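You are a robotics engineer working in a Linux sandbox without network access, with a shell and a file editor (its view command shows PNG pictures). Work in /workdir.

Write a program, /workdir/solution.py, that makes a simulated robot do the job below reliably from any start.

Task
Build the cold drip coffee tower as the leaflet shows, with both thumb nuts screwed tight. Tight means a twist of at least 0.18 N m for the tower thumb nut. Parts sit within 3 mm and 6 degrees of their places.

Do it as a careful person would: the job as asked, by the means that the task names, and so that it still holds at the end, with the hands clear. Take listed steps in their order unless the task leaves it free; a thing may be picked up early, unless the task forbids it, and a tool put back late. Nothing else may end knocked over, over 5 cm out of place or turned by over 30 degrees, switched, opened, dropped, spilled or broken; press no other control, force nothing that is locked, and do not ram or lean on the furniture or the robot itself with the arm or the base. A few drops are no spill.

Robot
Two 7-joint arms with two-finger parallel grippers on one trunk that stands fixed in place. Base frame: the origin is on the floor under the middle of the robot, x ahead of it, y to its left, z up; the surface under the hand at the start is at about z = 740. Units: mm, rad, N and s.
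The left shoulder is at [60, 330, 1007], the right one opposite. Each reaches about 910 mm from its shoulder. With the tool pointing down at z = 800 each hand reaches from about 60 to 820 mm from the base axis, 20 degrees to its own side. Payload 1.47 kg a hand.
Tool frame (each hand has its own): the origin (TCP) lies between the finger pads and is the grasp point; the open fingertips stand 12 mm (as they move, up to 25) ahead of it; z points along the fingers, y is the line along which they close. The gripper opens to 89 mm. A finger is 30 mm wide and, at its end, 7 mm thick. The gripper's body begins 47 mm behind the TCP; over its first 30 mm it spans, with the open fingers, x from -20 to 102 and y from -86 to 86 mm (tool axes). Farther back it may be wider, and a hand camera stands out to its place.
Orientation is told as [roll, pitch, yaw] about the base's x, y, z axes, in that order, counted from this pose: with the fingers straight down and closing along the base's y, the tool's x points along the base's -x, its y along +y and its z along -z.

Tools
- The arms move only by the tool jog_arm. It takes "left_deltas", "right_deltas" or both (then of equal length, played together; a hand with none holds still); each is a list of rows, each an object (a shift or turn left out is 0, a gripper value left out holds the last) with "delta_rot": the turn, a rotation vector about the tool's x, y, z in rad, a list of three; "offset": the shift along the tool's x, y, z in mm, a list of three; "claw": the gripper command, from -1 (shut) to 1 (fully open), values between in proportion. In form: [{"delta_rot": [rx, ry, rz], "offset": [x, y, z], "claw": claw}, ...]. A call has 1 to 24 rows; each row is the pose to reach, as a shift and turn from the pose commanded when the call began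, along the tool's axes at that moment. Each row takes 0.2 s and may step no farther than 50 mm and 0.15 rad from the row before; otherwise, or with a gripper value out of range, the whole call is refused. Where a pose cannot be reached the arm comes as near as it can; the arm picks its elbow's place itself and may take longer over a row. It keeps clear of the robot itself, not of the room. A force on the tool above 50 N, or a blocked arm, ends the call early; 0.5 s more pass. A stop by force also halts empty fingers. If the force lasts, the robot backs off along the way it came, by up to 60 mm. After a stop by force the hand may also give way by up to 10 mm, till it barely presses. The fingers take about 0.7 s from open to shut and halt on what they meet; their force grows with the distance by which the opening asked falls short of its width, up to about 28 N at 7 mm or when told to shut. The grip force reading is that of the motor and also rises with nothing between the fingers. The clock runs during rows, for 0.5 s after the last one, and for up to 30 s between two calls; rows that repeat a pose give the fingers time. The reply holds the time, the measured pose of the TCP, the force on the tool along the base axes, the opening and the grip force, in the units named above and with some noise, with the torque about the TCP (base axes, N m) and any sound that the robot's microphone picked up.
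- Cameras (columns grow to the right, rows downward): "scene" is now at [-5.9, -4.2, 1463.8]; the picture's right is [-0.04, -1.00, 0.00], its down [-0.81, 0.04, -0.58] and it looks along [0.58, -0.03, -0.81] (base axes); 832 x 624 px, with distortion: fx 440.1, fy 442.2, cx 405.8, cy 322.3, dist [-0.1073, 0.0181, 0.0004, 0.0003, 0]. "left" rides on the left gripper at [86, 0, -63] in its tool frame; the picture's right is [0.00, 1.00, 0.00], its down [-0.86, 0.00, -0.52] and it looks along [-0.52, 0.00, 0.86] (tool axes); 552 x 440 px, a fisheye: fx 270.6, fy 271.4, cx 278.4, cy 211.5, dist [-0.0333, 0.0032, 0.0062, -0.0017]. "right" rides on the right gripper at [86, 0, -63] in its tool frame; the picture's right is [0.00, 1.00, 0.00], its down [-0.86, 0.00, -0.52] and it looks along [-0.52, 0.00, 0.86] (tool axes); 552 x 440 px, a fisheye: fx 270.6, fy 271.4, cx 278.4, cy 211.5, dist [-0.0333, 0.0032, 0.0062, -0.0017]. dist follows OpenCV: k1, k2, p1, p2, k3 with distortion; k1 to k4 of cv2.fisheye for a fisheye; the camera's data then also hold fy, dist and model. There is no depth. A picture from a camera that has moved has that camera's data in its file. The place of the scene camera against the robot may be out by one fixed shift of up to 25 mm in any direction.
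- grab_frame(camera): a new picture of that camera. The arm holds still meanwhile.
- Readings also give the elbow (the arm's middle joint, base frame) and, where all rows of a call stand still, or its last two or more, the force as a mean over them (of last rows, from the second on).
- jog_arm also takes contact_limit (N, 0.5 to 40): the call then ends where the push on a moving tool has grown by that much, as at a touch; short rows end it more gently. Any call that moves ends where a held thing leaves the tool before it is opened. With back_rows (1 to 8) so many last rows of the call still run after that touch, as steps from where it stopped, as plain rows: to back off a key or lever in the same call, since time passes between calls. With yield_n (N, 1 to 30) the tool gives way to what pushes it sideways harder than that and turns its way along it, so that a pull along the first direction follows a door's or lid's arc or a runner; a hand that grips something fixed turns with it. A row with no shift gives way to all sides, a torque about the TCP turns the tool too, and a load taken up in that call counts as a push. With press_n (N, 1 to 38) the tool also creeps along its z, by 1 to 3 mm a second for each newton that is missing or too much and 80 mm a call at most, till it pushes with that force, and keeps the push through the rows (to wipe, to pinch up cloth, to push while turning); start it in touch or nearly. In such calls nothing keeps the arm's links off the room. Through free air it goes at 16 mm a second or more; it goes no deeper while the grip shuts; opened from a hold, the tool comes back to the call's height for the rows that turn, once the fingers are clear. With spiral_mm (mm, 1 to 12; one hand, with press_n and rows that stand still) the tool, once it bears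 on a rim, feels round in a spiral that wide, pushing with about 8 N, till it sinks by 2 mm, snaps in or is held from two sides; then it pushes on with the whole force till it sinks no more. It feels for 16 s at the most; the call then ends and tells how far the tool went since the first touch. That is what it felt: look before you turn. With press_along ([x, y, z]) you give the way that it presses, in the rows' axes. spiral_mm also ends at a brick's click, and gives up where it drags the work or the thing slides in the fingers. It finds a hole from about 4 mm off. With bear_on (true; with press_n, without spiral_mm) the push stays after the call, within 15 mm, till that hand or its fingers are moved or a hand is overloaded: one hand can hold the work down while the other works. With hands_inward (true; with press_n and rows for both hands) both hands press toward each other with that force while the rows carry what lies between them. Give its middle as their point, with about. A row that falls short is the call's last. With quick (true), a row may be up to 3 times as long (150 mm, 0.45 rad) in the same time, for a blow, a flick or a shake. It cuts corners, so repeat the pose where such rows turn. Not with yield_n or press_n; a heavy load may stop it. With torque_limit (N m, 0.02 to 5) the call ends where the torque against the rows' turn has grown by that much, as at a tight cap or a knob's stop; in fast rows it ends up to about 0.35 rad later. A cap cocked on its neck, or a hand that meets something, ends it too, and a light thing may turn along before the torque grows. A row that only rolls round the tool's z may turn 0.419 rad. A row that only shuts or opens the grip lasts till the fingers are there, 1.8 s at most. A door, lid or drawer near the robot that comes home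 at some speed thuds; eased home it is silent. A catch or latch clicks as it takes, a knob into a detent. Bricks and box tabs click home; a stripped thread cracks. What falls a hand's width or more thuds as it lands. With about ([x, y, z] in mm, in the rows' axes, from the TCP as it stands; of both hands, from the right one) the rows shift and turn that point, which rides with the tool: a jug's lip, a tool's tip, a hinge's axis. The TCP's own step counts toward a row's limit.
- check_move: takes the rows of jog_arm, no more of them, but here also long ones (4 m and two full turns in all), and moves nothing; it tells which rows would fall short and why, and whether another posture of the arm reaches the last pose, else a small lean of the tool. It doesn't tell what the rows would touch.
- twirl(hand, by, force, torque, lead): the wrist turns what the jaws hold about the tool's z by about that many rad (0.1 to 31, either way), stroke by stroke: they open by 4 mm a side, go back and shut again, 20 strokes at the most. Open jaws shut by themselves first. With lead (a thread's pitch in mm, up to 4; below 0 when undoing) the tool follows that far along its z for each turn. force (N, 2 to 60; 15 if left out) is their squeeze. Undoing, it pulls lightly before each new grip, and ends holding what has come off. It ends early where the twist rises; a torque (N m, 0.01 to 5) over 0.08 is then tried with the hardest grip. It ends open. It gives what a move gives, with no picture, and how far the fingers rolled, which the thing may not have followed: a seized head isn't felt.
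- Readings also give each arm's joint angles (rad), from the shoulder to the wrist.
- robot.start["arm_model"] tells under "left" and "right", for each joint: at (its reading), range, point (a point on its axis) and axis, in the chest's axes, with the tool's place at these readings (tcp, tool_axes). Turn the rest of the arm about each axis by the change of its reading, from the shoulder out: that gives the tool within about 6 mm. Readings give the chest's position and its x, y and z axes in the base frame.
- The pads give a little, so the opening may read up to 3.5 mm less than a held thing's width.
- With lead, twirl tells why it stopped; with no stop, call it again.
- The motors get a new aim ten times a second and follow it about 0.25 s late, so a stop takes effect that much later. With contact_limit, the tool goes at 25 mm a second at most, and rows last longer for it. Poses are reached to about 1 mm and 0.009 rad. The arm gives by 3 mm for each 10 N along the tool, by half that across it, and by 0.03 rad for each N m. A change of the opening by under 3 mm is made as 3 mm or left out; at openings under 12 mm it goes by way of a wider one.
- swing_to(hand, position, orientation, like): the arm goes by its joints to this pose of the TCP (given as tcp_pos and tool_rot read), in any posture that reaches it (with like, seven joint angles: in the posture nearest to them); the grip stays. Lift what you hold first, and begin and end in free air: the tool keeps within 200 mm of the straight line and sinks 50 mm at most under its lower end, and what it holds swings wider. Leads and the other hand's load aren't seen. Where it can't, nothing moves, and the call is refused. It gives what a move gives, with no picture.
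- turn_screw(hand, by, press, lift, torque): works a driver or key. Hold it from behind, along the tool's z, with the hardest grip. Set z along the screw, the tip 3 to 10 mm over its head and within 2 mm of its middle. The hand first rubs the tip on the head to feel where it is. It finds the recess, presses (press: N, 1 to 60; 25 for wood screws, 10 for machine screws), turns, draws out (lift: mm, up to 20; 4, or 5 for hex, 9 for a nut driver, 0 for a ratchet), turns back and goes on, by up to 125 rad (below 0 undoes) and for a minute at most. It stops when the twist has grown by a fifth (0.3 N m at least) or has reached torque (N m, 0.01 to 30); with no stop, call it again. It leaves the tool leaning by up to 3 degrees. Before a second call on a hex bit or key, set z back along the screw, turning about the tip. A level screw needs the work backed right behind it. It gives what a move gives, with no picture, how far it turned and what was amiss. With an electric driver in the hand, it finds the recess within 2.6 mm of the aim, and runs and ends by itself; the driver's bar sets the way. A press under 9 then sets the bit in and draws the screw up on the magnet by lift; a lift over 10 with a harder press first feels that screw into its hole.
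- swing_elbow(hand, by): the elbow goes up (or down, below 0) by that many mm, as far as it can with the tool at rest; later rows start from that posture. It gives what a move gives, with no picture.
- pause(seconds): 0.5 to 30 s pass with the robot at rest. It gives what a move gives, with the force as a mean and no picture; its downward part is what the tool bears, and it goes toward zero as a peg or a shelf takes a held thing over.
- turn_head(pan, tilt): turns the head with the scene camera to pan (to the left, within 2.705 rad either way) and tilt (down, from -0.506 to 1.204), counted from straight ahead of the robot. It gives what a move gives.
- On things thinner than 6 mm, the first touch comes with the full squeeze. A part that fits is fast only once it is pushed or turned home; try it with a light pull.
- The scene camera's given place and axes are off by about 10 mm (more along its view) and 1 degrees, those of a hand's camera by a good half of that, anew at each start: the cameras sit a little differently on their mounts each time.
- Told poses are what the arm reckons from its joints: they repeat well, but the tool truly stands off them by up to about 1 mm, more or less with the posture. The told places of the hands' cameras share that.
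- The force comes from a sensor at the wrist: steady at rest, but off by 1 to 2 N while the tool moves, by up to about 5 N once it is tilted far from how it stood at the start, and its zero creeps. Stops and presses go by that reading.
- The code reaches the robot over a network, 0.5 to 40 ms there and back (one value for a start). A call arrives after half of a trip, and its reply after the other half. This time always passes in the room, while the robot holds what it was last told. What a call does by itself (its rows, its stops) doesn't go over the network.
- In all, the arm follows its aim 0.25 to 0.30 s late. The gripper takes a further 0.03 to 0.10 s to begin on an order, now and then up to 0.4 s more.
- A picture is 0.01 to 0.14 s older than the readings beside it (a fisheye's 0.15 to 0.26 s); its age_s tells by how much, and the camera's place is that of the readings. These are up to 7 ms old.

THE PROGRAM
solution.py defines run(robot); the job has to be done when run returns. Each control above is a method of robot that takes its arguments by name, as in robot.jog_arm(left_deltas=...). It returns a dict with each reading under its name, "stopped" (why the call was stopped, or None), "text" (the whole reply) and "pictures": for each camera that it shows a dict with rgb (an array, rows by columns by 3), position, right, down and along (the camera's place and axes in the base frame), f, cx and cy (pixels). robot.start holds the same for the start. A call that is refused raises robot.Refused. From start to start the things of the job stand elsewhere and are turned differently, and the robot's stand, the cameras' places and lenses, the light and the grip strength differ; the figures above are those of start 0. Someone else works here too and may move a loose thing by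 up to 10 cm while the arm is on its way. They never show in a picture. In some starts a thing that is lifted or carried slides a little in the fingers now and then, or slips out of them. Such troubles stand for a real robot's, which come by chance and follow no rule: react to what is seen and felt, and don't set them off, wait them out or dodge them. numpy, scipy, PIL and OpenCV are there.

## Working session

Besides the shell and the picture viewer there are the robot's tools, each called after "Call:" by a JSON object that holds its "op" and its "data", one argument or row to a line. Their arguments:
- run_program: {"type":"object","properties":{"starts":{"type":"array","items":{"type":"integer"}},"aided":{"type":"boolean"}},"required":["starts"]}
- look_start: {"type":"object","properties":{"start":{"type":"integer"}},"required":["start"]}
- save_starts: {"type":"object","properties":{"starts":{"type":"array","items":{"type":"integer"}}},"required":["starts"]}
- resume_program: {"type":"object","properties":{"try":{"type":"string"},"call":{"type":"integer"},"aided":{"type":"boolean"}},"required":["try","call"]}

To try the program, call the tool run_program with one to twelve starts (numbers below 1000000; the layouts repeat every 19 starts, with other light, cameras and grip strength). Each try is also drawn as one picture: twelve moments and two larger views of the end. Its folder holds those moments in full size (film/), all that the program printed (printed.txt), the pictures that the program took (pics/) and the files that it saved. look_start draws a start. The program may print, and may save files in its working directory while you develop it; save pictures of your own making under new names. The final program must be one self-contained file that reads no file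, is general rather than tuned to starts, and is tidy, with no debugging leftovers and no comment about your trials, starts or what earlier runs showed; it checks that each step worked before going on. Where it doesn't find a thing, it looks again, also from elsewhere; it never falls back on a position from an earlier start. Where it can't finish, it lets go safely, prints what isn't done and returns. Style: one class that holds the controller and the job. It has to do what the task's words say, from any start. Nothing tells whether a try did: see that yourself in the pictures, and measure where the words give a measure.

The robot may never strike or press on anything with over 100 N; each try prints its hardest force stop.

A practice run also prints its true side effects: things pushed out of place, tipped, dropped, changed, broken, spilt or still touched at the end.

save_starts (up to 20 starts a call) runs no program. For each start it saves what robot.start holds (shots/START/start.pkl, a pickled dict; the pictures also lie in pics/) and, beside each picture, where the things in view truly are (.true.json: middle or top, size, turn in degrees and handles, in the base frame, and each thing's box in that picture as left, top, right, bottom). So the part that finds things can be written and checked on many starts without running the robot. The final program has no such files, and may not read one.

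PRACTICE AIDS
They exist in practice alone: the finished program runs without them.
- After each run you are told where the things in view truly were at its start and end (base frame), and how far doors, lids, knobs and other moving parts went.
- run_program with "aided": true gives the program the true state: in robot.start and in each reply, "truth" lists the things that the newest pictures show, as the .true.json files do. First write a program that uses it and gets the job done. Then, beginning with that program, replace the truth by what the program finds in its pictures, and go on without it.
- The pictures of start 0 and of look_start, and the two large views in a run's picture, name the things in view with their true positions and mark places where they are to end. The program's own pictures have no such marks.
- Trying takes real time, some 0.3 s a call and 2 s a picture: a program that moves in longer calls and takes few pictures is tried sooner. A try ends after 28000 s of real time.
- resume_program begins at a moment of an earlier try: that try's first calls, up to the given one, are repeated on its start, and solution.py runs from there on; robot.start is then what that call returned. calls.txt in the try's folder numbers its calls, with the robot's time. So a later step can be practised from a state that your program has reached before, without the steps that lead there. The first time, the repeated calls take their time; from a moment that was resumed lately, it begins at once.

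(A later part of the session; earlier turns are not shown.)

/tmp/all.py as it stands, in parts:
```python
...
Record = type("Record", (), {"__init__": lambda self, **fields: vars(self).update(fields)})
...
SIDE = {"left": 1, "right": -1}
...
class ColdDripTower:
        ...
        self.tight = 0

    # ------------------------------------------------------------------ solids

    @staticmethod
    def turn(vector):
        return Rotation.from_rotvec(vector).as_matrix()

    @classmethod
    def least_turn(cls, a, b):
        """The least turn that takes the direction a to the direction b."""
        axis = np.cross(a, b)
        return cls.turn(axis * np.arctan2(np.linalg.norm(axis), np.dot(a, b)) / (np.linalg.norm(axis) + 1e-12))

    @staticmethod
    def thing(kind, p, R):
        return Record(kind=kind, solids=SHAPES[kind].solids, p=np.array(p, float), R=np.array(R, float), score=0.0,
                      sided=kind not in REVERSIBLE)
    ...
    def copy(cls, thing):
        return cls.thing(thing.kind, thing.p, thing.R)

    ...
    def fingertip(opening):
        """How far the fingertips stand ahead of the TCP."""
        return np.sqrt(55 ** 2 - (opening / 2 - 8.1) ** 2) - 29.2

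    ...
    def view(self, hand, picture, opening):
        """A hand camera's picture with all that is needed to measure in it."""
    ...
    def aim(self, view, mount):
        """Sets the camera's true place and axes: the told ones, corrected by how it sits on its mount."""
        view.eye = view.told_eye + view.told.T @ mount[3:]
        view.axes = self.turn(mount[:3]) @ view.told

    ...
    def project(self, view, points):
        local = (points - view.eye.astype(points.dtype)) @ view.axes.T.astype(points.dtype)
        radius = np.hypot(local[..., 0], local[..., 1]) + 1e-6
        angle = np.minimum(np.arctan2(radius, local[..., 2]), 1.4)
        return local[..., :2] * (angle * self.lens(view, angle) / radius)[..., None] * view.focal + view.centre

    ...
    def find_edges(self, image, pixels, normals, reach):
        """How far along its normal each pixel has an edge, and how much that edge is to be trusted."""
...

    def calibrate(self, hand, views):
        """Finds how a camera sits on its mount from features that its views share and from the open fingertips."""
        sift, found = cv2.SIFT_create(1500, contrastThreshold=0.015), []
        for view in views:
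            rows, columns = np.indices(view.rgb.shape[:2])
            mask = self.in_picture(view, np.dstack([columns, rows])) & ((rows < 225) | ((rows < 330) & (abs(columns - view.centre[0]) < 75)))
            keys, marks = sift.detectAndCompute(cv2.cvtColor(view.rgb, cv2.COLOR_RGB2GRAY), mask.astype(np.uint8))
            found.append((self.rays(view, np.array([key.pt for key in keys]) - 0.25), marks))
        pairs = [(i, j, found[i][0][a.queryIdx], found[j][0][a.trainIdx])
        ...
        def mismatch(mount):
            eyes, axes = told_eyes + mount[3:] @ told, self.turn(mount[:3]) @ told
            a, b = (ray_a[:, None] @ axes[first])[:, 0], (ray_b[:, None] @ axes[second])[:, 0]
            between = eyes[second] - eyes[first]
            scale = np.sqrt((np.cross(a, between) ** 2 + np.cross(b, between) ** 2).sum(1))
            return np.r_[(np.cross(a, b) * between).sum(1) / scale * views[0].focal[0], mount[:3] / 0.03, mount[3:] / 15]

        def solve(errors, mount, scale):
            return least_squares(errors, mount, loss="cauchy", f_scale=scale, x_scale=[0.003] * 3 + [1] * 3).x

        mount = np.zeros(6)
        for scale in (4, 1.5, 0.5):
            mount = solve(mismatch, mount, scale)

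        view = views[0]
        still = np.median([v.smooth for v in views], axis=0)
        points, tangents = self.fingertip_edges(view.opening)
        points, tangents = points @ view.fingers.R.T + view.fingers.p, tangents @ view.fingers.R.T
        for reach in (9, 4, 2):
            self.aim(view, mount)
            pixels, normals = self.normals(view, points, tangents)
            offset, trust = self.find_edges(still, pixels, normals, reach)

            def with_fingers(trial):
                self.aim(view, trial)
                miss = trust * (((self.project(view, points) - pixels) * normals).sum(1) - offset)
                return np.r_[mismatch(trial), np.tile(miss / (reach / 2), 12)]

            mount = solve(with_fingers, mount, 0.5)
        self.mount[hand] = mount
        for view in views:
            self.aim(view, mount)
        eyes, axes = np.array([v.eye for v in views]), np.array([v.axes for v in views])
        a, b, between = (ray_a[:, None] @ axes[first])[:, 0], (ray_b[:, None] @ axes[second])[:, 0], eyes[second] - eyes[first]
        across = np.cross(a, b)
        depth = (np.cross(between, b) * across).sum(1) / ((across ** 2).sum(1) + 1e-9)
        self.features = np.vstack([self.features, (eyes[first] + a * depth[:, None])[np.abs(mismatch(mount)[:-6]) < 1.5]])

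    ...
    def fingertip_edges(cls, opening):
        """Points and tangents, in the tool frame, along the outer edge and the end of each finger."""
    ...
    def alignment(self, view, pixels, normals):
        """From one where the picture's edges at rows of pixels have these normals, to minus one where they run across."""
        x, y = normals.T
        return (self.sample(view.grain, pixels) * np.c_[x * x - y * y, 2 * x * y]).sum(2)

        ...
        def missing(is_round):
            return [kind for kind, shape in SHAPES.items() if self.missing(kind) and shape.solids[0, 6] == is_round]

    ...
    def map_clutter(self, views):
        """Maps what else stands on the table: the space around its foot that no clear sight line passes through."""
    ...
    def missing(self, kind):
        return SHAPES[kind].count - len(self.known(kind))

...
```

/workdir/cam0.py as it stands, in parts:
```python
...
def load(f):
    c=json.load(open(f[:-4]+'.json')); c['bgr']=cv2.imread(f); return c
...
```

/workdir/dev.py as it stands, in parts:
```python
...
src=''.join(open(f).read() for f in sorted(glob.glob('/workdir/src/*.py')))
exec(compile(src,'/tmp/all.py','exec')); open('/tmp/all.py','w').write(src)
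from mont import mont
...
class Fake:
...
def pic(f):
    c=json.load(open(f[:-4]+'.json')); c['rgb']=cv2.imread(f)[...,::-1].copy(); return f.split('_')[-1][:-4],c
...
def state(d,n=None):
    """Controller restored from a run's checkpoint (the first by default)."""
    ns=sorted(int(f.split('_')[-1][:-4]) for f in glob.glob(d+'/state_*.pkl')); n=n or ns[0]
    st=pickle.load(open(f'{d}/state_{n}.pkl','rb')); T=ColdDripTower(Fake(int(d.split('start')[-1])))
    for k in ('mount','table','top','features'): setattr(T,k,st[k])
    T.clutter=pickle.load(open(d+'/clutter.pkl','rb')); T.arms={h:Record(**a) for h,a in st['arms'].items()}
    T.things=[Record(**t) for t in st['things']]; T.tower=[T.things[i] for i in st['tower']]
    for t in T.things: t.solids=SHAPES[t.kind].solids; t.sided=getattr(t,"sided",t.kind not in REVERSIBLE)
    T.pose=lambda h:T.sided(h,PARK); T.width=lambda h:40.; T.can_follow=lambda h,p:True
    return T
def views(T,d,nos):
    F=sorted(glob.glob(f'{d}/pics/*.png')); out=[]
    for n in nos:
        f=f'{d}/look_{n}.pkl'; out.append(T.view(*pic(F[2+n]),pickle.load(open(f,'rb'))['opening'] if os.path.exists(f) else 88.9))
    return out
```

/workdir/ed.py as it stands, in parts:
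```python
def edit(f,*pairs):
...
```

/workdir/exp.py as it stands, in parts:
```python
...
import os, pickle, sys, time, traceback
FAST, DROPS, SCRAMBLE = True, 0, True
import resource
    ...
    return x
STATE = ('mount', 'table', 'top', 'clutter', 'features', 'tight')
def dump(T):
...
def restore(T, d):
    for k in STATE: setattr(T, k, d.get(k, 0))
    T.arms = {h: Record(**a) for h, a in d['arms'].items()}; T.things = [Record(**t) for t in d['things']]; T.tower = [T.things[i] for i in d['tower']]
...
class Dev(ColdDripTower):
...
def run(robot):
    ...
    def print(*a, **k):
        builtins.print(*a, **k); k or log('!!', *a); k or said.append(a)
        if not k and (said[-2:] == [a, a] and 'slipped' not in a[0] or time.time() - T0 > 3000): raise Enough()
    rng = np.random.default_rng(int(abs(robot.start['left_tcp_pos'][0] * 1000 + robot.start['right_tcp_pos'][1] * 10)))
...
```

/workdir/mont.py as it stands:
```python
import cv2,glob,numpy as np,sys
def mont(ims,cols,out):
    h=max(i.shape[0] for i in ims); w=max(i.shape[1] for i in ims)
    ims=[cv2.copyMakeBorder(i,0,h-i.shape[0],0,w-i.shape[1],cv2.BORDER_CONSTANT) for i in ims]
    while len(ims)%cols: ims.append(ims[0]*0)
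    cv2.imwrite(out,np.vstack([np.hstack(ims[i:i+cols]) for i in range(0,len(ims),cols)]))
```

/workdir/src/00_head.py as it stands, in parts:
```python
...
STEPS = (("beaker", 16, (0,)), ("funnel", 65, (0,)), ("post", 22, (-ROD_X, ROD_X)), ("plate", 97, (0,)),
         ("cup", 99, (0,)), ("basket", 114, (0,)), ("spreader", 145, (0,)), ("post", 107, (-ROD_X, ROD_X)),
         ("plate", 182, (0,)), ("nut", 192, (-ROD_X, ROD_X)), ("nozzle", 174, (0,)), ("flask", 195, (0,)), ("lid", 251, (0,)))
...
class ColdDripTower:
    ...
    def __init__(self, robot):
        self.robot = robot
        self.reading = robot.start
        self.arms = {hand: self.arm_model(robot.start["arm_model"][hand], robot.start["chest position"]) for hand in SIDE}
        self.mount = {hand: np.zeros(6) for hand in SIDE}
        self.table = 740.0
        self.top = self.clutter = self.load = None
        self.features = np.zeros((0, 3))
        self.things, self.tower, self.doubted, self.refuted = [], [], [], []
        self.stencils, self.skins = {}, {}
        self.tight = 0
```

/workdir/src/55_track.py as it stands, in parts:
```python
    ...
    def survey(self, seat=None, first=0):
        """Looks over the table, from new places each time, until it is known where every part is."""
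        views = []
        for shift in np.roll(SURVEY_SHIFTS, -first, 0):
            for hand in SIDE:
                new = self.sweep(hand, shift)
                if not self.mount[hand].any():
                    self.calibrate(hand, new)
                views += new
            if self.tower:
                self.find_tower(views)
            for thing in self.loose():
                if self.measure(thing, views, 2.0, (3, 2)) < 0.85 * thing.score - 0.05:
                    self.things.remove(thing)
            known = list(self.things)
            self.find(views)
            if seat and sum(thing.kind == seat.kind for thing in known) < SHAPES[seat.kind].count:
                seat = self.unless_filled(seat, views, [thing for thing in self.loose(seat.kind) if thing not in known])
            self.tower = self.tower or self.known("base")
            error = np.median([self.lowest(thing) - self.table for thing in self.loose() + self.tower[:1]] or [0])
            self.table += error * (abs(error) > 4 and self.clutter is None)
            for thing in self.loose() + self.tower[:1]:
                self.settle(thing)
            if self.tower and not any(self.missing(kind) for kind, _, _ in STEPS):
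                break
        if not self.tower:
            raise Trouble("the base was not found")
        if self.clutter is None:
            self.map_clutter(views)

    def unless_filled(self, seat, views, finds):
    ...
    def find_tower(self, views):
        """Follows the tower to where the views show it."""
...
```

```bash
cd /workdir; export OMP_NUM_THREADS=1; head -40 runs/022_start0/log.txt | cut -c1-220; head -24 runs/018_start0/log.txt | cut -c1-200; for f in runs/022_start0/pics/00[3-9]*.json runs/022_start0/pics/01[0-2]*.json; do python -c "
import json,sys; c=json.load(open('$f')); print('$f'[-18:],c.get('age_s'),c['position'])"; done
```

```text
   #1 jog_arm l t1 [426.6, 179.7, 1099.8] [0.002, -0.002, -0.002] F[0.1, 0.1, -0.2] w88.9   q[0.686, -0.284, -0.248, 1.943, -0.072, 1.473, -2.69]
   #2 jog_arm r t3 [411.0, -211.2, 1100.2] [0.0, 0.0, 0.0] F[-0.1, -0.2, -0.4] w88.9   q[1.388, -0.565, -0.768, 1.998, -0.382, 1.573, -2.438]
   #3 swing_to l t6 [299.8, 399.6, 1100.0] [0.003, 0.001, 3.14] F[0.1, 0.1, 0.2] w88.9   q[-0.276, -0.766, -0.007, 2.293, -0.002, 1.613, -0.281]
   #4 swing_to r t9 [300.0, -399.6, 1100.2] [0.0, 0.0, 3.138] F[-0.3, -0.1, 0.0] w88.9   q[-0.281, -0.764, -0.002, 2.293, -0.002, 1.614, -0.278]
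== survey 4
   #5 jog_arm l t11 [360.3, 471.0, 1060.2] [0.002, 0.246, -3.138] F[-0.2, 0.3, -0.1] w88.9   q[-0.288, -0.705, -0.169, 2.436, -0.007, 1.178, -0.426]
   #6 pic left no.1
   #7 jog_arm l t13 [590.3, 469.8, 1061.0] [-0.009, 0.452, 3.136] F[-0.3, 0.3, -0.1] w88.9   q[-0.157, -0.084, -0.134, 2.023, 0.157, 0.771, -0.386]
   #8 pic left no.2
   #9 jog_arm l t16 [479.3, 299.9, 1060.2] [0.002, -0.003, -1.637] F[0.0, 0.3, 0.1] w88.9   q[-0.127, -0.204, 0.178, 1.988, 0.04, 1.354, 1.543]
   #10 pic left no.3
   #11 jog_arm l t20 [619.6, 149.3, 1060.1] [0.0, 0.45, 3.141] F[-0.3, 0.3, -0.1] w88.9   q[0.031, 0.061, 0.333, 1.859, -0.239, 0.813, 0.489]
   #12 pic left no.4
   #13 jog_arm l t23 [470.4, 200.7, 1060.4] [0.0, 0.099, 1.641] F[0.1, 0.4, 0.0] w88.9   q[0.033, -0.199, 0.201, 1.99, 0.138, 1.319, -1.304]
   #14 pic left no.5
   #15 jog_arm l t26 [450.0, 299.4, 1059.6] [0.004, 0.103, 0.44] F[0.4, 0.6, -0.1] w88.9   q[0.072, -0.22, -0.019, 1.991, 0.044, 1.463, -2.655]
   #16 pic left no.6
   #17 jog_arm l t29 [450.1, 250.9, 1060.1] [-0.006, 0.508, 1.939] F[-0.3, 0.8, -0.2] w88.9   q[-0.113, -0.442, 0.052, 2.3, 0.55, 1.171, -1.456]
   #18 pic left no.7
   #19 jog_arm l t32 [360.2, 119.3, 1060.0] [-0.003, 0.244, -3.142] F[-0.1, 0.5, -0.3] w88.9   q[-0.37, -0.84, 0.756, 2.307, 0.492, 1.283, 0.173]
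   #20 pic left no.8
   #21 jog_arm l t34 [299.3, 400.3, 1100.0] [0.0, 0.0, 3.138] F[0.1, 0.3, -0.5] w88.9   q[-0.487, -0.775, 0.12, 2.293, 0.084, 1.62, -0.401]
   #22 swing_to l t36 [299.5, 399.9, 1100.4] [-0.002, 0.0, 3.138] F[0.2, 0.2, -0.2] w88.9   q[-0.281, -0.766, 0.0, 2.293, -0.002, 1.614, -0.286]
   #23 jog_arm r t38 [360.0, -470.0, 1059.9] [0.0, 0.246, -3.141] F[0.1, 0.2, 0.0] w88.9   q[-0.29, -0.707, -0.166, 2.438, -0.007, 1.178, -0.426]
   #24 pic right no.9
   #25 jog_arm r t40 [590.0, -469.8, 1060.7] [0.003, 0.455, -3.142] F[-0.3, -0.2, -0.5] w88.9   q[-0.157, -0.086, -0.134, 2.026, 0.164, 0.768, -0.387]
   #26 pic right no.10
   #27 jog_arm r t44 [478.9, -300.2, 1061.2] [0.004, -0.002, 1.641] F[0.3, -0.1, -0.6] w88.9   q[-0.129, -0.201, 0.178, 1.981, 0.037, 1.363, 1.538]
   #28 pic right no.11
   #29 jog_arm r t47 [619.8, -149.7, 1060.4] [0.003, 0.451, -3.136] F[0.2, -0.7, -0.1] w88.9   q[0.031, 0.061, 0.335, 1.857, -0.243, 0.817, 0.487]
   #30 pic right no.12
   #31 jog_arm r t50 [470.0, -200.2, 1059.5] [0.002, 0.107, -1.642] F[0.2, -0.2, -0.1] w88.9   q[0.035, -0.202, 0.197, 1.997, 0.145, 1.312, -1.306]
   #32 pic right no.13
   #33 jog_arm r t53 [449.6, -300.0, 1060.1] [-0.001, 0.099, -0.445] F[0.6, -0.8, -0.6] w88.9   q[0.072, -0.225, -0.021, 1.997, 0.042, 1.459, -2.649]
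   #34 pic right no.14
   #35 jog_arm r t56 [450.1, -250.7, 1059.6] [-0.002, 0.492, -1.938] F[-0.2, 0.0, 0.1] w88.9   q[-0.106, -0.433, 0.052, 2.288, 0.534, 1.18, -1.443]
   #36 pic right no.15
   #37 jog_arm r t59 [360.2, -119.2, 1059.7] [-0.003, 0.255, 3.138] F[0.2, -0.7, -0.6] w88.9   q[-0.372, -0.852, 0.756, 2.316, 0.504, 1.274, 0.166]
   #38 pic right no.16
   #39 jog_arm r t62 [300.8, -399.9, 1100.5] [-0.005, 0.0, -3.14] F[0.2, 0.0, 0.0] w88.9   q[-0.475, -0.768, 0.112, 2.288, 0.082, 1.62, -0.393]
   #1 jog_arm l t1 [426.6, 179.8, 1099.6] [0.002, -0.002, -0.002] F[0.2, 0.0, -0.1] w88.9   q[0.686, -0.284, -0.248, 1.944, -0.072, 1.473, -2.69]
   #2 jog_arm r t3 [411.1, -211.7, 1100.4] [0.0, 0.0, 0.0] F[-0.1, 0.1, -0.5] w88.9   q[1.388, -0.565, -0.768, 1.997, -0.382, 1.573, -2.438]
   #3 swing_to l t6 [299.8, 400.1, 1099.7] [0.003, 0.0, 3.141] F[0.1, 0.1, 0.0] w88.9   q[-0.279, -0.764, -0.005, 2.293, -0.002, 1.613, -0.284]
   #4 swing_to r t9 [300.0, -399.8, 1099.9] [0.002, 0.0, -3.141] F[-0.2, -0.2, -0.1] w88.9   q[-0.283, -0.766, 0.002, 2.293, -0.002, 1.613, -0.283]
== clear 4
== survey 4
   #5 jog_arm l t11 [359.4, 470.2, 1059.7] [-0.001, 0.249, -3.142] F[-0.2, 0.3, 0.2] w88.9   q[-0.291, -0.712, -0.166, 2.445, -0.007, 1.175, -0.426]
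   #6 pic left no.1
   #7 jog_arm l t13 [591.0, 469.7, 1060.8] [0.002, 0.454, -3.142] F[0.0, 0.5, -0.4] w88.9   q[-0.157, -0.08, -0.136, 2.019, 0.169, 0.773, -0.391]
   #8 pic left no.2
   #9 jog_arm l t16 [480.0, 299.9, 1060.2] [-0.003, 0.003, -1.639] F[0.1, 0.3, 0.0] w88.9   q[-0.122, -0.197, 0.176, 1.981, 0.031, 1.36, 1.546]
   #10 pic left no.3
   #11 jog_arm l t20 [620.2, 150.9, 1060.3] [-0.003, 0.454, 3.14] F[-0.5, 0.2, 0.0] w88.9   q[0.033, 0.059, 0.33, 1.862, -0.246, 0.81, 0.492]
   #12 pic left no.4
   #13 jog_arm l t23 [469.6, 199.4, 1060.4] [0.005, 0.101, 1.641] F[0.1, 0.3, -0.3] w88.9   q[0.037, -0.197, 0.199, 1.988, 0.141, 1.325, -1.302]
   #14 pic left no.5
   #15 jog_arm l t26 [450.2, 300.2, 1059.3] [-0.003, 0.103, 0.445] F[0.2, 0.2, -0.3] w88.9   q[0.07, -0.222, -0.021, 1.995, 0.047, 1.459, -2.656]
   #16 pic left no.6
   #17 jog_arm l t29 [450.1, 249.8, 1059.8] [0.002, 0.499, 1.939] F[-0.6, 0.7, -0.1] w88.9   q[-0.112, -0.435, 0.056, 2.292, 0.543, 1.178, -1.449]
   #18 pic left no.7
   #19 jog_arm l t32 [359.5, 119.8, 1059.9] [-0.003, 0.255, -3.138] F[-0.1, 0.4, -0.2] w88.9   q[-0.375, -0.859, 0.759, 2.316, 0.503, 1.279, 0.166]
   #20 pic left no.8
   #21 jog_arm l t34 [300.9, 401.3, 1099.3] [0.004, -0.003, 3.138] F[0.1, 0.5, -0.4] w88.9   q[-0.469, -0.763, 0.108, 2.288, 0.077, 1.618, -0.393]
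   #22 swing_to l t36 [300.2, 400.2, 1100.3] [0.002, -0.002, 3.138] F[0.1, 0.2, -0.3] w88.9   q[-0.295, -0.761, 0.005, 2.29, 0.005, 1.616, -0.295]
pics/007_left.json 0.205 [428.7, 471.2, 1141.3]
pics/010_left.json 0.21 [640.5, 468.7, 1154.0]
pics/012_left.json 0.21 [485.4, 385.7, 1121.9]
```

```bash
cd /workdir; export OMP_NUM_THREADS=1; cat > t34.py <<'EOF'
from dev import *
import inspect
s=open('/tmp/all.py').read()
a=s.index('    def calibrate'); b=s.index('    @classmethod\n    def fingertip_edges')
body=s[a:b].replace("            mount = solve(mismatch, mount, scale)\n","            mount = solve(mismatch, mount, scale); print('  sift',scale,np.degrees(mount[:3]),mount[3:],len(first),(abs(mismatch(mount))<1).sum())\n").replace("            mount = solve(with_fingers, mount, 0.5)\n","            mount = solve(with_fingers, mount, 0.5); print('  fing',reach,np.degrees(mount[:3]),mount[3:],(abs(mismatch(mount))<1).sum(),offset.round(0))\n").replace("        view = views[0]\n","        view = views[0]; self.dbg=(first,second,ray_a,ray_b,mismatch)\n")
exec('class C(ColdDripTower):\n'+body)
for d in sys.argv[1:]:
    d='runs/'+d; T=C(Fake(int(d.split('start')[-1]))); F=sorted(glob.glob(d+'/pics/*left.png'))[1:9]
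    V=[T.view(*pic(f),88.9) for f in F]; print(d); T.calibrate('left',V)
    f,s_,a_,b_,mm=T.dbg; ok=abs(mm(T.mount['left'])[:-6])<1
    M=np.zeros((8,8),int); N=M.copy(); np.add.at(M,(f,s_),1); np.add.at(N,(f[ok],s_[ok]),1); print(M+N.T)
EOF
python t34.py 022_start0 018_start0 022_start11 019_start11
```

```text
runs/022_start0
  sift 4 [ 3.09 -0.08 -0.32] [ -2.47 -18.66  -7.18] 744 159
  sift 1.5 [ 3.15 -0.1  -0.48] [ -2.3  -19.46  -5.83] 744 163
  sift 0.5 [ 3.18 -0.08 -0.51] [ -1.95 -19.69  -5.67] 744 167
  fing 9 [ 3.18 -0.39 -0.53] [ -4.59 -20.04  -2.9 ] 155 [ 5.  5.  5.  4.  4.  5.  4. -5. -5. -5. -2. -2. -2. -2. -5. -5. -6. -6. -6. -6. -6.  2.  4.  5.  2. -0.  8.  7.]
  fing 4 [ 3.14 -0.42 -0.57] [ -4.92 -19.94  -3.02] 154 [ 0.  0. -2. -2. -1. -1.  1.  1.  1. -2. -2. -1. -1.  2. -0. -1. -1. -1. -1. -1. -1.  0. -4. -3. -0. -1.  1. -1.]
  fing 2 [ 3.14 -0.42 -0.57] [ -4.9  -20.03  -2.83] 155 [ 1.  1. -1. -1. -0.  0.  1.  1.  1.  1. -2. -2. -1. -1.  0.  0.  0.  0. -0. -0. -0. -0.  1.  0. -1.  1. -1. -1.]
[[ 0 33 35 24 32 28 28 34]
 [10  0 23 15 14 18 13 19]
 [ 7  6  0 21 34 27 25 31]
 [ 0  4  1  0 20 16 17 15]
 [ 8  1 14  4  0 25 51 50]
 [ 2  1  3  1  3  0 29 30]
 [ 5  2  8  3 17  9  0 37]
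 [13  0  8  0 11  5  5  0]]
runs/018_start0
  sift 4 [-0.29  0.47 -0.05] [ 2.09  6.75 -2.95] 764 192
  sift 1.5 [-0.34  0.46 -0.18] [ 1.87  7.19 -3.37] 764 197
  sift 0.5 [-0.39  0.38 -0.17] [ 1.36  7.4  -3.86] 764 197
  fing 9 [ 0.37  0.28 -0.31] [ 0.53  2.2  -5.57] 210 [-8. -1.  0. -7. -7. -2. -7. -8. -8. -8. -9. -9.  2.  2. -7. -5. -3.  6.  5.  5.  5.  1. -8. -8. -8. -8. -8. -8.]
  fing 4 [ 0.45  0.2  -0.3 ] [-0.08  1.76 -6.61] 211 [-2. -2. -2. -2. -2. -2. -2. -0. -0. -0. -0.  0.  0. -0.  1.  0.  0.  0.  0.  0.  0. -1. -1. -0. -0. -0. -0. -0.]
  fing 2 [ 0.45  0.2  -0.32] [-0.07  1.79 -6.67] 213 [-0. -0. -0. -0.  0.  0.  0. -0. -0. -0. -0.  0.  0.  0.  0.  0. -0. -0. -0.  0. -0. -0. -0.  0.  0.  0.  0.  0.]
[[ 0 23 42 10 27 40 21 35]
 [ 7  0 19 14 17 15  9 22]
 [13  3  0 25 40 27 33 33]
 [ 0  2  4  0 26 19 30 16]
 [ 5  2 16  4  0 30 48 41]
 [11  0  6  1  8  0 45 23]
 [ 5  2 19  7 26 12  0 34]
 [14  3  8  1 14  3 11  0]]
runs/022_start11
  sift 4 [-0.03 -2.23 -0.59] [-8.77  4.12 -5.84] 1057 246
  sift 1.5 [ 0.18 -2.   -0.59] [-6.83  3.12 -7.92] 1057 258
  sift 0.5 [ 0.69 -1.49 -0.47] [-2.47 -0.27 -8.87] 1057 271
  fing 9 [ 0.69 -1.46 -0.63] [ -2.38   0.38 -10.87] 265 [-4. -6. -8. -8.  5.  7.  8. -1. -1. -9. -4. -4. -1.  1.  1.  1.  1.  1.  0.  0.  1.  4.  4.  4.  3.  3.  3.  3.]
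  fing 4 [ 0.68 -1.46 -0.61] [ -2.37   0.63 -11.52] 264 [-2. -3. -4.  3.  1.  1.  3.  1.  1. -3. -3. -1. -0. -3.  0.  0.  0.  0.  0.  0. -0.  1.  1.  1.  1.  1.  1.  1.]
  fing 2 [ 0.67 -1.47 -0.56] [ -2.35   0.71 -11.52] 269 [-1. -2.  2.  1.  1.  1.  1. -0.  0.  0.  1.  2. -2. -0.  0.  0.  0.  0.  0.  0. -0.  0.  0.  0.  0.  0.  0.  0.]
[[ 0 41 57 13 31 38 33 34]
 [ 8  0 32 19 34 23 13 16]
 [19  6  0 11 40 43 43 37]
 [ 0  6  0  0 53 19 57 27]
 [ 1  3  8  5  0 45 92 74]
 [ 6  1  8  0  5  0 48 40]
 [ 2  0 11 25 55 20  0 44]
 [ 6  0  9  2 32 11 14  0]]
runs/019_start11
  sift 4 [ 0.72 -0.35 -0.18] [ 6.86 -1.54 -7.72] 1104 260
  sift 1.5 [ 0.39 -0.64 -0.27] [ 4.35  0.98 -6.79] 1104 288
  sift 0.5 [ 0.1  -0.84 -0.36] [ 2.78  3.23 -7.36] 1104 286
  fing 9 [-0.16 -0.75 -0.29] [ 3.32  4.18 -3.32] 294 [ 2.  4.  5.  5.  5.  5.  5. -2. -1. -0. -0. -0. -0. -0. -3. -3. -3. -3. -3. -3. -3. -1. -1. -1. -1. -1. -1. -1.]
  fing 4 [-0.19 -0.75 -0.24] [ 3.3   4.35 -3.24] 293 [ 0.  0.  0.  0.  0.  0.  0.  0.  0.  0.  0.  1.  0.  0. -0. -0. -0. -0. -0. -0. -0. -0.  0.  0.  0.  0.  0.  0.]
  fing 2 [-0.19 -0.75 -0.23] [ 3.28  4.36 -3.24] 291 [-0. -0. -0.  0.  0.  0.  0. -0. -0.  0.  0.  0.  0.  0. -0. -0. -0. -0. -0.  0. -0. -0. -0.  0.  0.  0. -0. -0.]
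[[ 0 35 67 31 28 36 37 48]
 [10  0 39 25 28 19 24 15]
 [12  6  0 25 42 50 31 45]
 [ 0  4  3  0 36 22 49 28]
 [ 0  1  8  5  0 34 96 68]
 [ 8  1 10  1  9  0 59 51]
 [ 3  2 10 22 56 28  0 36]
 [ 9  2  6  4 37 13 15  0]]
```

```bash
cd /workdir; export OMP_NUM_THREADS=1; cat > t35.py <<'EOF'
from dev import *
ims=[]
for d,h in (('018_start0','left'),('020_start8','left'),('019_start14','right'),('019_start11','left')):
    d='runs/'+d; T=state(d); F=sorted(glob.glob(d+f'/pics/*{h}.png'))[1:9]
    V=[T.view(*pic(f),88.9) for f in F]; still=np.median([v.smooth for v in V],0); v=V[0]
    im=cv2.resize(np.uint8(still)[200:,:,::-1],None,fx=1.8,fy=1.8,interpolation=cv2.INTER_CUBIC)
    P,_=T.fingertip_edges(88.9); 
    for u in (T.project(v,P@v.fingers.R.T+v.fingers.p)+.5-[0,200])*1.8-.5: cv2.circle(im,tuple(np.round(u*16).astype(int).tolist()),12,(0,255,0),-1,cv2.LINE_AA,4)
    ims.append(im)
cv2.imwrite('/tmp/o.png',np.vstack([np.hstack(ims[:2]),np.hstack(ims[2:])]))
EOF
python t35.py
```

```text
(no output)
```

View /tmp/o.png

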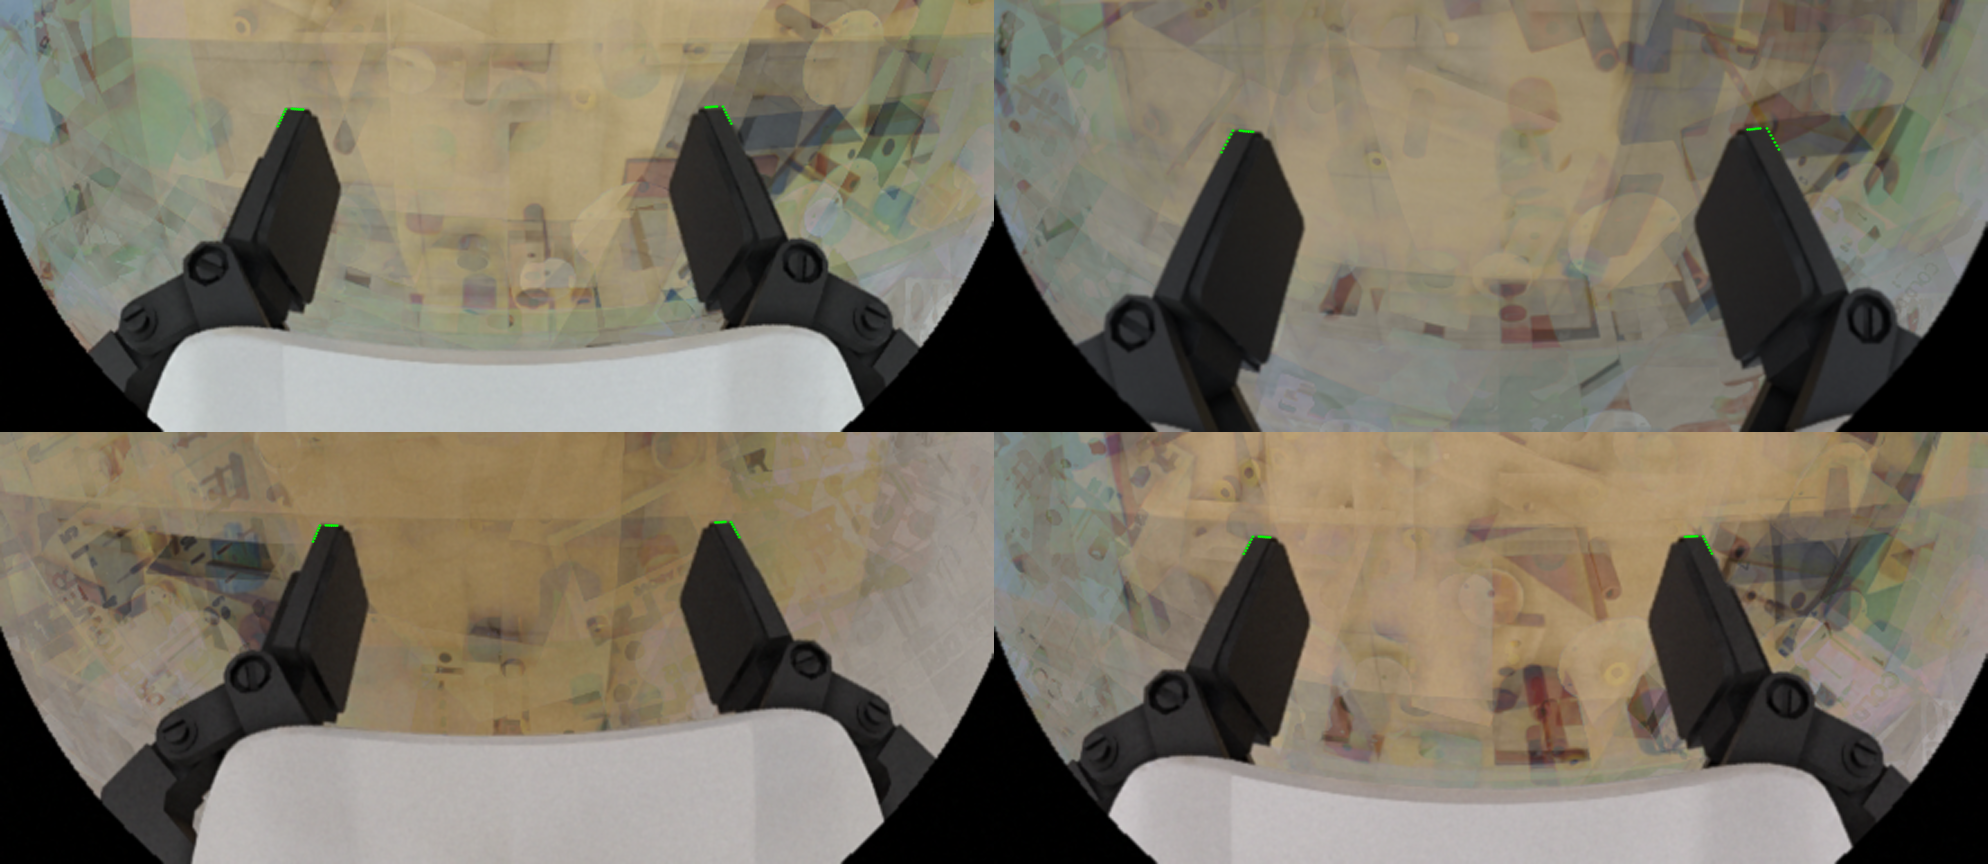

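```bash
cd /workdir; cat ed.py
```

```text
def edit(f,*pairs):
    f='/workdir/'+f; s=open(f).read()
    for a,b in pairs:
        if isinstance(a,tuple):
            i=s.index(a[0]); a=s[i:s.index(a[1],i)] if a[1] else s[i:]
        assert s.count(a)==1,(f,s.count(a),a[:70])
        s=s.replace(a,b)
    open(f,'w').write(s)
```

```bash
cd /workdir; export OMP_NUM_THREADS=1; cp -r src src_bak7; python - <<'EOF'
from ed import edit
edit('src/20_camera.py',
(("        def solve(errors, mount, scale):","        self.mount[hand] = mount"),
'''        view = views[0]
        still = Record(smooth=np.median([v.smooth for v in views], axis=0), grain=np.mean([v.grain for v in views], axis=0))
        points, tangents = self.finger_edges(view, pads=True)
        shifts = np.mgrid[-14:15, -14:15, -26:27:2].reshape(3, -1).T
        pixels = self.project(view, np.float32(points - (shifts @ view.told)[:, None]))
        mount = np.r_[0, 0, 0, shifts[self.alignment(still, pixels, self.normals(view, points, tangents)[1]).sum(1).argmax()]]
        points, tangents = self.finger_edges(view, pads=False)
        for reach, scale in ((4, 2.0), (4, 1.0), (3, 0.5), (2, 0.5)):
            self.aim(view, mount)
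            pixels, normals = self.normals(view, points, tangents)
            offset, trust = self.find_edges(still.smooth, pixels, normals, reach)

            def errors(trial):
                self.aim(view, trial)
                miss = trust * (((self.project(view, points) - pixels) * normals).sum(1) - offset)
                return np.r_[mismatch(trial), np.tile(miss / (reach / 2), 12)]

            mount = least_squares(errors, mount, loss="cauchy", f_scale=scale, x_scale=[0.003] * 3 + [1] * 3).x
'''),
(("    @classmethod\n    def fingertip_edges",None),
'''    def finger_edges(self, view, pads):
        """Points and tangents along the outer edge and the end of each finger, and with pads also around its pad."""
        tip, gap = self.fingertip(view.opening), view.opening / 2
        edges = []
        for s in (-1, 1):
            edges += [((15, s * (gap + 7.6), tip - z), (0, 0, 1)) for z in np.linspace(2, 8, 7)]
            edges += [((15, s * (gap + y), tip - 1.8), (0, 1, 0)) for y in np.linspace(3, 6, 7)]
            edges += [((x, s * gap, tip - 1.8), (1, 0, 0)) for x in np.linspace(-11, 11, 7 * pads)]
            edges += [((-15, s * gap, tip - z), (0, 0, 1)) for z in np.linspace(6, 30, 7 * pads)]
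        points, tangents = np.array(edges).transpose(1, 0, 2) @ view.fingers.R.T
        return points + view.fingers.p, tangents

'''))
EOF
tail -3 src/20_camera.py | cat -A | cut -c1-80; cat > t36.py <<'EOF'
from dev import *
import collections
s=open('/tmp/all.py').read()
a=s.index('    def calibrate'); b=s.index('    def finger_edges')
body=s[a:b].replace("        points, tangents = self.finger_edges(view, pads=False)\n","        points, tangents = self.finger_edges(view, pads=False); self.seed=mount[3:]\n").replace("        self.mount[hand] = mount\n","        self.mount[hand] = mount; self.inl=(abs(mismatch(mount))<1).sum(); self.off=np.abs(offset).mean()\n")
exec('class C(ColdDripTower):\n'+body)
part=int(sys.argv[1])
D=sorted([d for d in glob.glob('runs/0[012]*_start*') if d[5:8] in ('009','018','019','020','021','022')],key=lambda d:(int(d.split('start')[-1]),d))
for d in D:
    n=int(d.split('start')[-1])
    if n%2!=part: continue
    T=C(Fake(n)); out=[]
    for h in SIDE:
        F=sorted(glob.glob(d+f'/pics/*{h}.png'))[1:9]; V=[T.view(*pic(f),88.9) for f in F]; t=time.time(); T.calibrate(h,V); m=T.mount[h]
        out.append(f"{np.degrees(m[:3]).round(2)} {m[3:].round(1)} seed{np.abs(T.seed-m[3:]).max():.0f} n{T.inl} o{T.off:.2f}".ljust(62))
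    print(d[5:].ljust(12),*out,f"{time.time()-t:.1f}",flush=True)
EOF
python t36.py 0 > /tmp/a.txt & python t36.py 1 > /tmp/b.txt; wait; cat /tmp/a.txt /tmp/b.txt
```

```text
        points, tangents = np.array(edges).transpose(1, 0, 2) @ view.fingers.R.T
        return points + view.fingers.p, tangents$
$
009_start0   [ 0.45  0.2  -0.28] [-0.1  1.8 -6.7] seed1 n206 o0.15          [ 0.02 -0.09 -0.17] [-0.7 -0.6  1.2] seed1 n1277 o0.20         1.0
018_start0   [ 0.45  0.2  -0.31] [-0.1  1.8 -6.7] seed1 n212 o0.14          [ 0.01 -0.06 -0.08] [-0.7 -0.6  1.3] seed1 n1191 o0.11         1.1
022_start0   [ 0.54  0.16 -0.31] [-0.2  1.6 -6.7] seed1 n182 o0.15          [-0.1  -0.03 -0.26] [-0.5 -0.3  0.9] seed1 n1237 o0.39         1.0
009_start2   [0.01 0.12 0.  ] [-4.2  1.4 -7.1] seed1 n301 o0.14             [ 0.58  0.68 -0.54] [ 0.9 -1.5  1. ] seed2 n1053 o0.24         0.9
020_start2   [ 0.05  0.2  -0.05] [-4.   1.3 -7.1] seed1 n261 o0.14          [ 0.4   0.64 -0.69] [ 0.9 -1.1  0.6] seed2 n1004 o0.29         1.0
022_start2   [ 0.05  0.1  -0.01] [-4.3  1.3 -7.1] seed1 n273 o0.13          [ 0.38  0.74 -0.68] [ 1.1 -1.1  0.7] seed2 n944 o0.22          0.9
009_start4   [ 0.09 -0.05 -0.26] [ 1.2 -1.9 -4.9] seed1 n395 o0.15          [ 0.09 -0.37  1.01] [-2.9 -1.8 -4.6] seed2 n1111 o0.25         0.9
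020_start4   [ 0.13 -0.05 -0.36] [ 1.3 -2.  -5. ] seed1 n368 o0.12          [ 0.07 -0.33  1.06] [-2.9 -1.8 -4.5] seed2 n1073 o0.20         0.9
021_start4   [ 0.17 -0.21 -0.18] [ 0.8 -2.1 -4.9] seed1 n322 o0.19          [ 0.03 -0.38  0.99] [-2.9 -1.7 -4.7] seed2 n1099 o0.33         1.0
009_start6   [ 0.12 -0.6  -0.68] [ 2.8  4.5 -4.1] seed1 n383 o0.13          [ 0.04 -0.02  0.36] [-4.1 -8.1 -5.5] seed1 n928 o0.11          0.8
020_start6   [ 0.14 -0.61 -0.66] [ 2.8  4.5 -4.2] seed1 n404 o0.10          [ 0.08 -0.08  0.42] [-4.3 -8.2 -5.4] seed1 n902 o0.09          0.8
021_start6   [ 0.15 -0.56 -0.68] [ 2.9  4.5 -4.1] seed1 n394 o0.11          [-0.04  0.03  0.33] [-3.9 -8.  -5.5] seed2 n911 o0.14          0.8
009_start8   [-0.3  -0.19 -0.1 ] [-1.3  2.5 16.5] seed1 n326 o0.15          [-0.06 -0.54  0.11] [ 4.2 -4.9 -5.7] seed1 n1212 o0.18         0.7
020_start8   [-0.26 -0.2  -0.11] [-1.3  2.5 16.5] seed0 n311 o0.18          [-0.06 -0.53  0.26] [ 4.  -4.9 -5.6] seed1 n1285 o0.30         0.7
021_start8   [-0.26 -0.13 -0.38] [-1.   2.7 16.3] seed1 n312 o0.19          [-0.11 -0.56  0.11] [ 4.2 -4.8 -5.6] seed2 n1170 o0.14         0.7
009_start10  [ 0.36 -0.52 -0.63] [0.7 4.1 1.9] seed1 n345 o0.08             [-0.5  -0.09 -0.39] [-2.6 -0.3  3.6] seed1 n1074 o0.22         0.7
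020_start10  [ 0.34 -0.5  -0.63] [0.8 4.1 2. ] seed1 n304 o0.10             [-0.55 -0.13 -0.39] [-2.6 -0.1  3.6] seed1 n1053 o0.21         0.7
021_start10  [ 0.34 -0.5  -0.6 ] [0.7 4.1 2. ] seed1 n317 o0.10             [-0.5  -0.12 -0.23] [-2.8 -0.2  3.6] seed1 n1066 o0.16         0.8
021_start12  [0.09 0.2  0.1 ] [-1.9  2.6 -0.9] seed1 n399 o0.14             [ 0.72  0.5  -0.8 ] [2.5 6.9 1.4] seed2 n1250 o0.09            0.8
022_start12  [0.01 0.2  0.13] [-2.   2.8 -0.9] seed1 n373 o0.13             [ 0.72  0.44 -0.83] [2.4 6.9 1.4] seed1 n1233 o0.10            0.8
019_start14  [-0.05  0.29 -0.14] [7.3 7.3 9.7] seed0 n340 o0.11             [ 0.39 -0.35 -0.11] [ -7.6   4.6 -14.6] seed1 n865 o0.11       0.8
021_start14  [-0.1   0.26 -0.14] [7.2 7.3 9.7] seed0 n319 o0.09             [ 0.41 -0.23 -0.07] [ -7.3   4.6 -14.6] seed1 n971 o0.10       0.8
021_start16  [-0.04 -0.54 -0.09] [-1.6 -0.1 -5. ] seed2 n248 o0.13          [ 0.12  0.05 -0.4 ] [5.  7.2 0.5] seed0 n1146 o0.23            0.6
020_start18  [-0.19  0.06 -0.65] [-1.7  2.1 -7.4] seed1 n369 o0.07          [ 0.59  0.1  -0.43] [-4.6 -4.2 -3.1] seed1 n565 o0.12          0.7
021_start18  [-0.16  0.12 -0.68] [-1.5  2.1 -7.4] seed1 n389 o0.09          [ 0.65  0.12 -0.52] [-4.4 -4.3 -3.1] seed1 n623 o0.19          0.7
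009_start1   [ 0.84 -0.4   0.29] [-2.1  1.5 -5.6] seed1 n306 o0.16          [-0.43 -0.56 -0.48] [ 6.1 -0.5 12.6] seed1 n900 o0.19          0.9
019_start1   [ 0.84 -0.38  0.24] [-2.   1.6 -5.6] seed1 n278 o0.17          [-0.42 -0.58 -0.44] [ 6.  -0.5 12.6] seed1 n854 o0.27          0.9
021_start1   [ 0.82 -0.38  0.28] [-2.   1.6 -5.6] seed1 n265 o0.15          [-0.41 -0.54 -0.48] [ 6.1 -0.5 12.6] seed1 n869 o0.23          0.9
009_start3   [ 0.57  0.2  -0.21] [ 5.3 -6.4 -3.9] seed1 n290 o0.08          [-0.1   0.28 -0.05] [ 4.7  6.4 -3.1] seed1 n1232 o0.17         1.0
019_start3   [ 0.62  0.19 -0.22] [ 5.3 -6.4 -3.9] seed1 n294 o0.09          [-0.06  0.33 -0.08] [ 4.8  6.3 -3. ] seed1 n1280 o0.18         1.0
022_start3   [ 0.61  0.22 -0.23] [ 5.4 -6.4 -3.9] seed1 n296 o0.11          [-0.14  0.24 -0.09] [ 4.6  6.4 -3.1] seed1 n1261 o0.20         1.0
009_start5   [ 0.2  -0.1  -0.68] [3.2 4.8 7.5] seed0 n431 o0.11             [ 0.42 -0.14  0.26] [ 3.5 -9.7 11.3] seed1 n931 o0.13          0.9
020_start5   [ 0.22 -0.08 -0.7 ] [3.3 4.7 7.6] seed0 n377 o0.13             [ 0.41 -0.1   0.17] [ 3.6 -9.7 11.3] seed1 n1066 o0.17         0.9
022_start5   [ 0.2  -0.06 -0.7 ] [3.3 4.8 7.5] seed0 n422 o0.11             [ 0.43 -0.14  0.17] [ 3.6 -9.8 11.3] seed1 n1071 o0.19         0.9
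009_start7   [-0.18  0.22  0.31] [-7.4  1.1 -2.7] seed1 n429 o0.13          [-0.58  0.12  0.16] [-0.8  4.4 -5.9] seed1 n1282 o0.09         1.0
020_start7   [-0.19  0.26  0.28] [-7.3  1.1 -2.6] seed1 n399 o0.16          [-0.54  0.13  0.16] [-0.7  4.2 -5.9] seed1 n1143 o0.13         1.0
021_start7   [-0.19  0.23  0.29] [-7.3  1.1 -2.7] seed1 n433 o0.15          [-0.53  0.09  0.11] [-0.8  4.2 -5.8] seed1 n1174 o0.13         1.0
022_start7   [-0.18  0.25  0.28] [-7.3  1.1 -2.7] seed1 n405 o0.16          [-0.5   0.1   0.22] [-0.9  4.2 -5.9] seed1 n1112 o0.22         0.8
009_start9   [-0.15  0.07  0.05] [ 2.6 -0.8  9.4] seed1 n261 o0.14          [ 0.41 -0.07 -0.65] [-0.7  4.4  0.2] seed1 n1272 o0.12         0.7
020_start9   [-0.17  0.1   0.03] [ 2.7 -0.8  9.3] seed1 n301 o0.22          [ 0.47 -0.14 -0.66] [-0.8  4.3  0.2] seed1 n1193 o0.18         0.6
022_start9   [-0.15  0.07  0.02] [ 2.7 -0.8  9.3] seed1 n268 o0.18          [ 0.43 -0.11 -0.68] [-0.8  4.3  0.1] seed1 n1229 o0.21         0.6
009_start11  [-0.13 -0.72 -0.24] [ 3.3  4.3 -3.2] seed2 n272 o0.12          [ 0.11 -0.8  -0.09] [ 2.9 -0.3  3. ] seed1 n959 o0.26          0.7
019_start11  [-0.19 -0.75 -0.23] [ 3.3  4.4 -3.2] seed2 n291 o0.08          [ 0.22 -0.84 -0.16] [ 2.7 -0.6  2.6] seed1 n976 o0.13          0.9
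022_start11  [-0.2  -0.82 -0.23] [ 3.1  4.4 -3.2] seed2 n297 o0.11          [ 0.18 -0.87 -0.15] [ 2.7 -0.5  2.7] seed1 n1036 o0.23         0.9
021_start13  [-0.04 -0.09  0.3 ] [ 2.5 -2.5 -6.4] seed1 n284 o0.07          [ 0.14 -0.35  0.19] [-3.1 -4.7  2.4] seed1 n959 o0.12          0.8
020_start15  [ 1.07  0.44 -0.12] [ 0.5 -0.1  2.5] seed2 n438 o0.11          [0.09 0.57 0.44] [ 6.5  3.3 -6.3] seed1 n1716 o0.10            0.7
021_start17  [-0.18 -0.12  0.03] [-2.3  3.7  5.2] seed1 n345 o0.21          [ 0.6  -0.23  0.07] [-3.5 -3.9 -7.5] seed1 n966 o0.15          0.7
```

```bash
cd /workdir; export OMP_NUM_THREADS=1; python - <<'EOF'
from ed import edit
edit('src/10_geom.py' if False else 'src/00_head.py',("        self.tight = 0\n","        self.tight, self.mapped = 0, False\n"))
edit('src/55_track.py',
("""            if self.tower:
                self.find_tower(views)
""","""            if not self.mapped:
                self.clutter = None
            if self.tower:
                self.find_tower(views)
"""),
("""            if self.tower and not any(self.missing(kind) for kind, _, _ in STEPS):
                break
""","""            complete = self.tower and not any(self.missing(kind) for kind, _, _ in STEPS)
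            if complete:
                break
"""),
("""        if self.clutter is None:
            self.map_clutter(views)
""","""        if not self.mapped:
            self.map_clutter(views)
            self.mapped = bool(complete)
"""),
("abs(error) > 4 and self.clutter is None)","abs(error) > 4 and not self.mapped)"))
edit('exp.py',("FAST, DROPS, SCRAMBLE = True, 0, True","FAST, DROPS, SCRAMBLE = False, 0, False"),("time.time() - T0 > 3000","time.time() - T0 > 5000"),("'features', 'tight')","'features', 'tight', 'mapped')"),
("setattr(T, k, d.get(k, 0))","setattr(T, k, d.get(k, k == 'mapped'))"))
edit('dev.py',("    T.clutter=pickle.load(open(d+'/clutter.pkl','rb')); T.arms","    T.mapped=True; T.clutter=pickle.load(open(d+'/clutter.pkl','rb')); T.arms"))
EOF
./build.sh exp
```

```text
1968 solution.py
```

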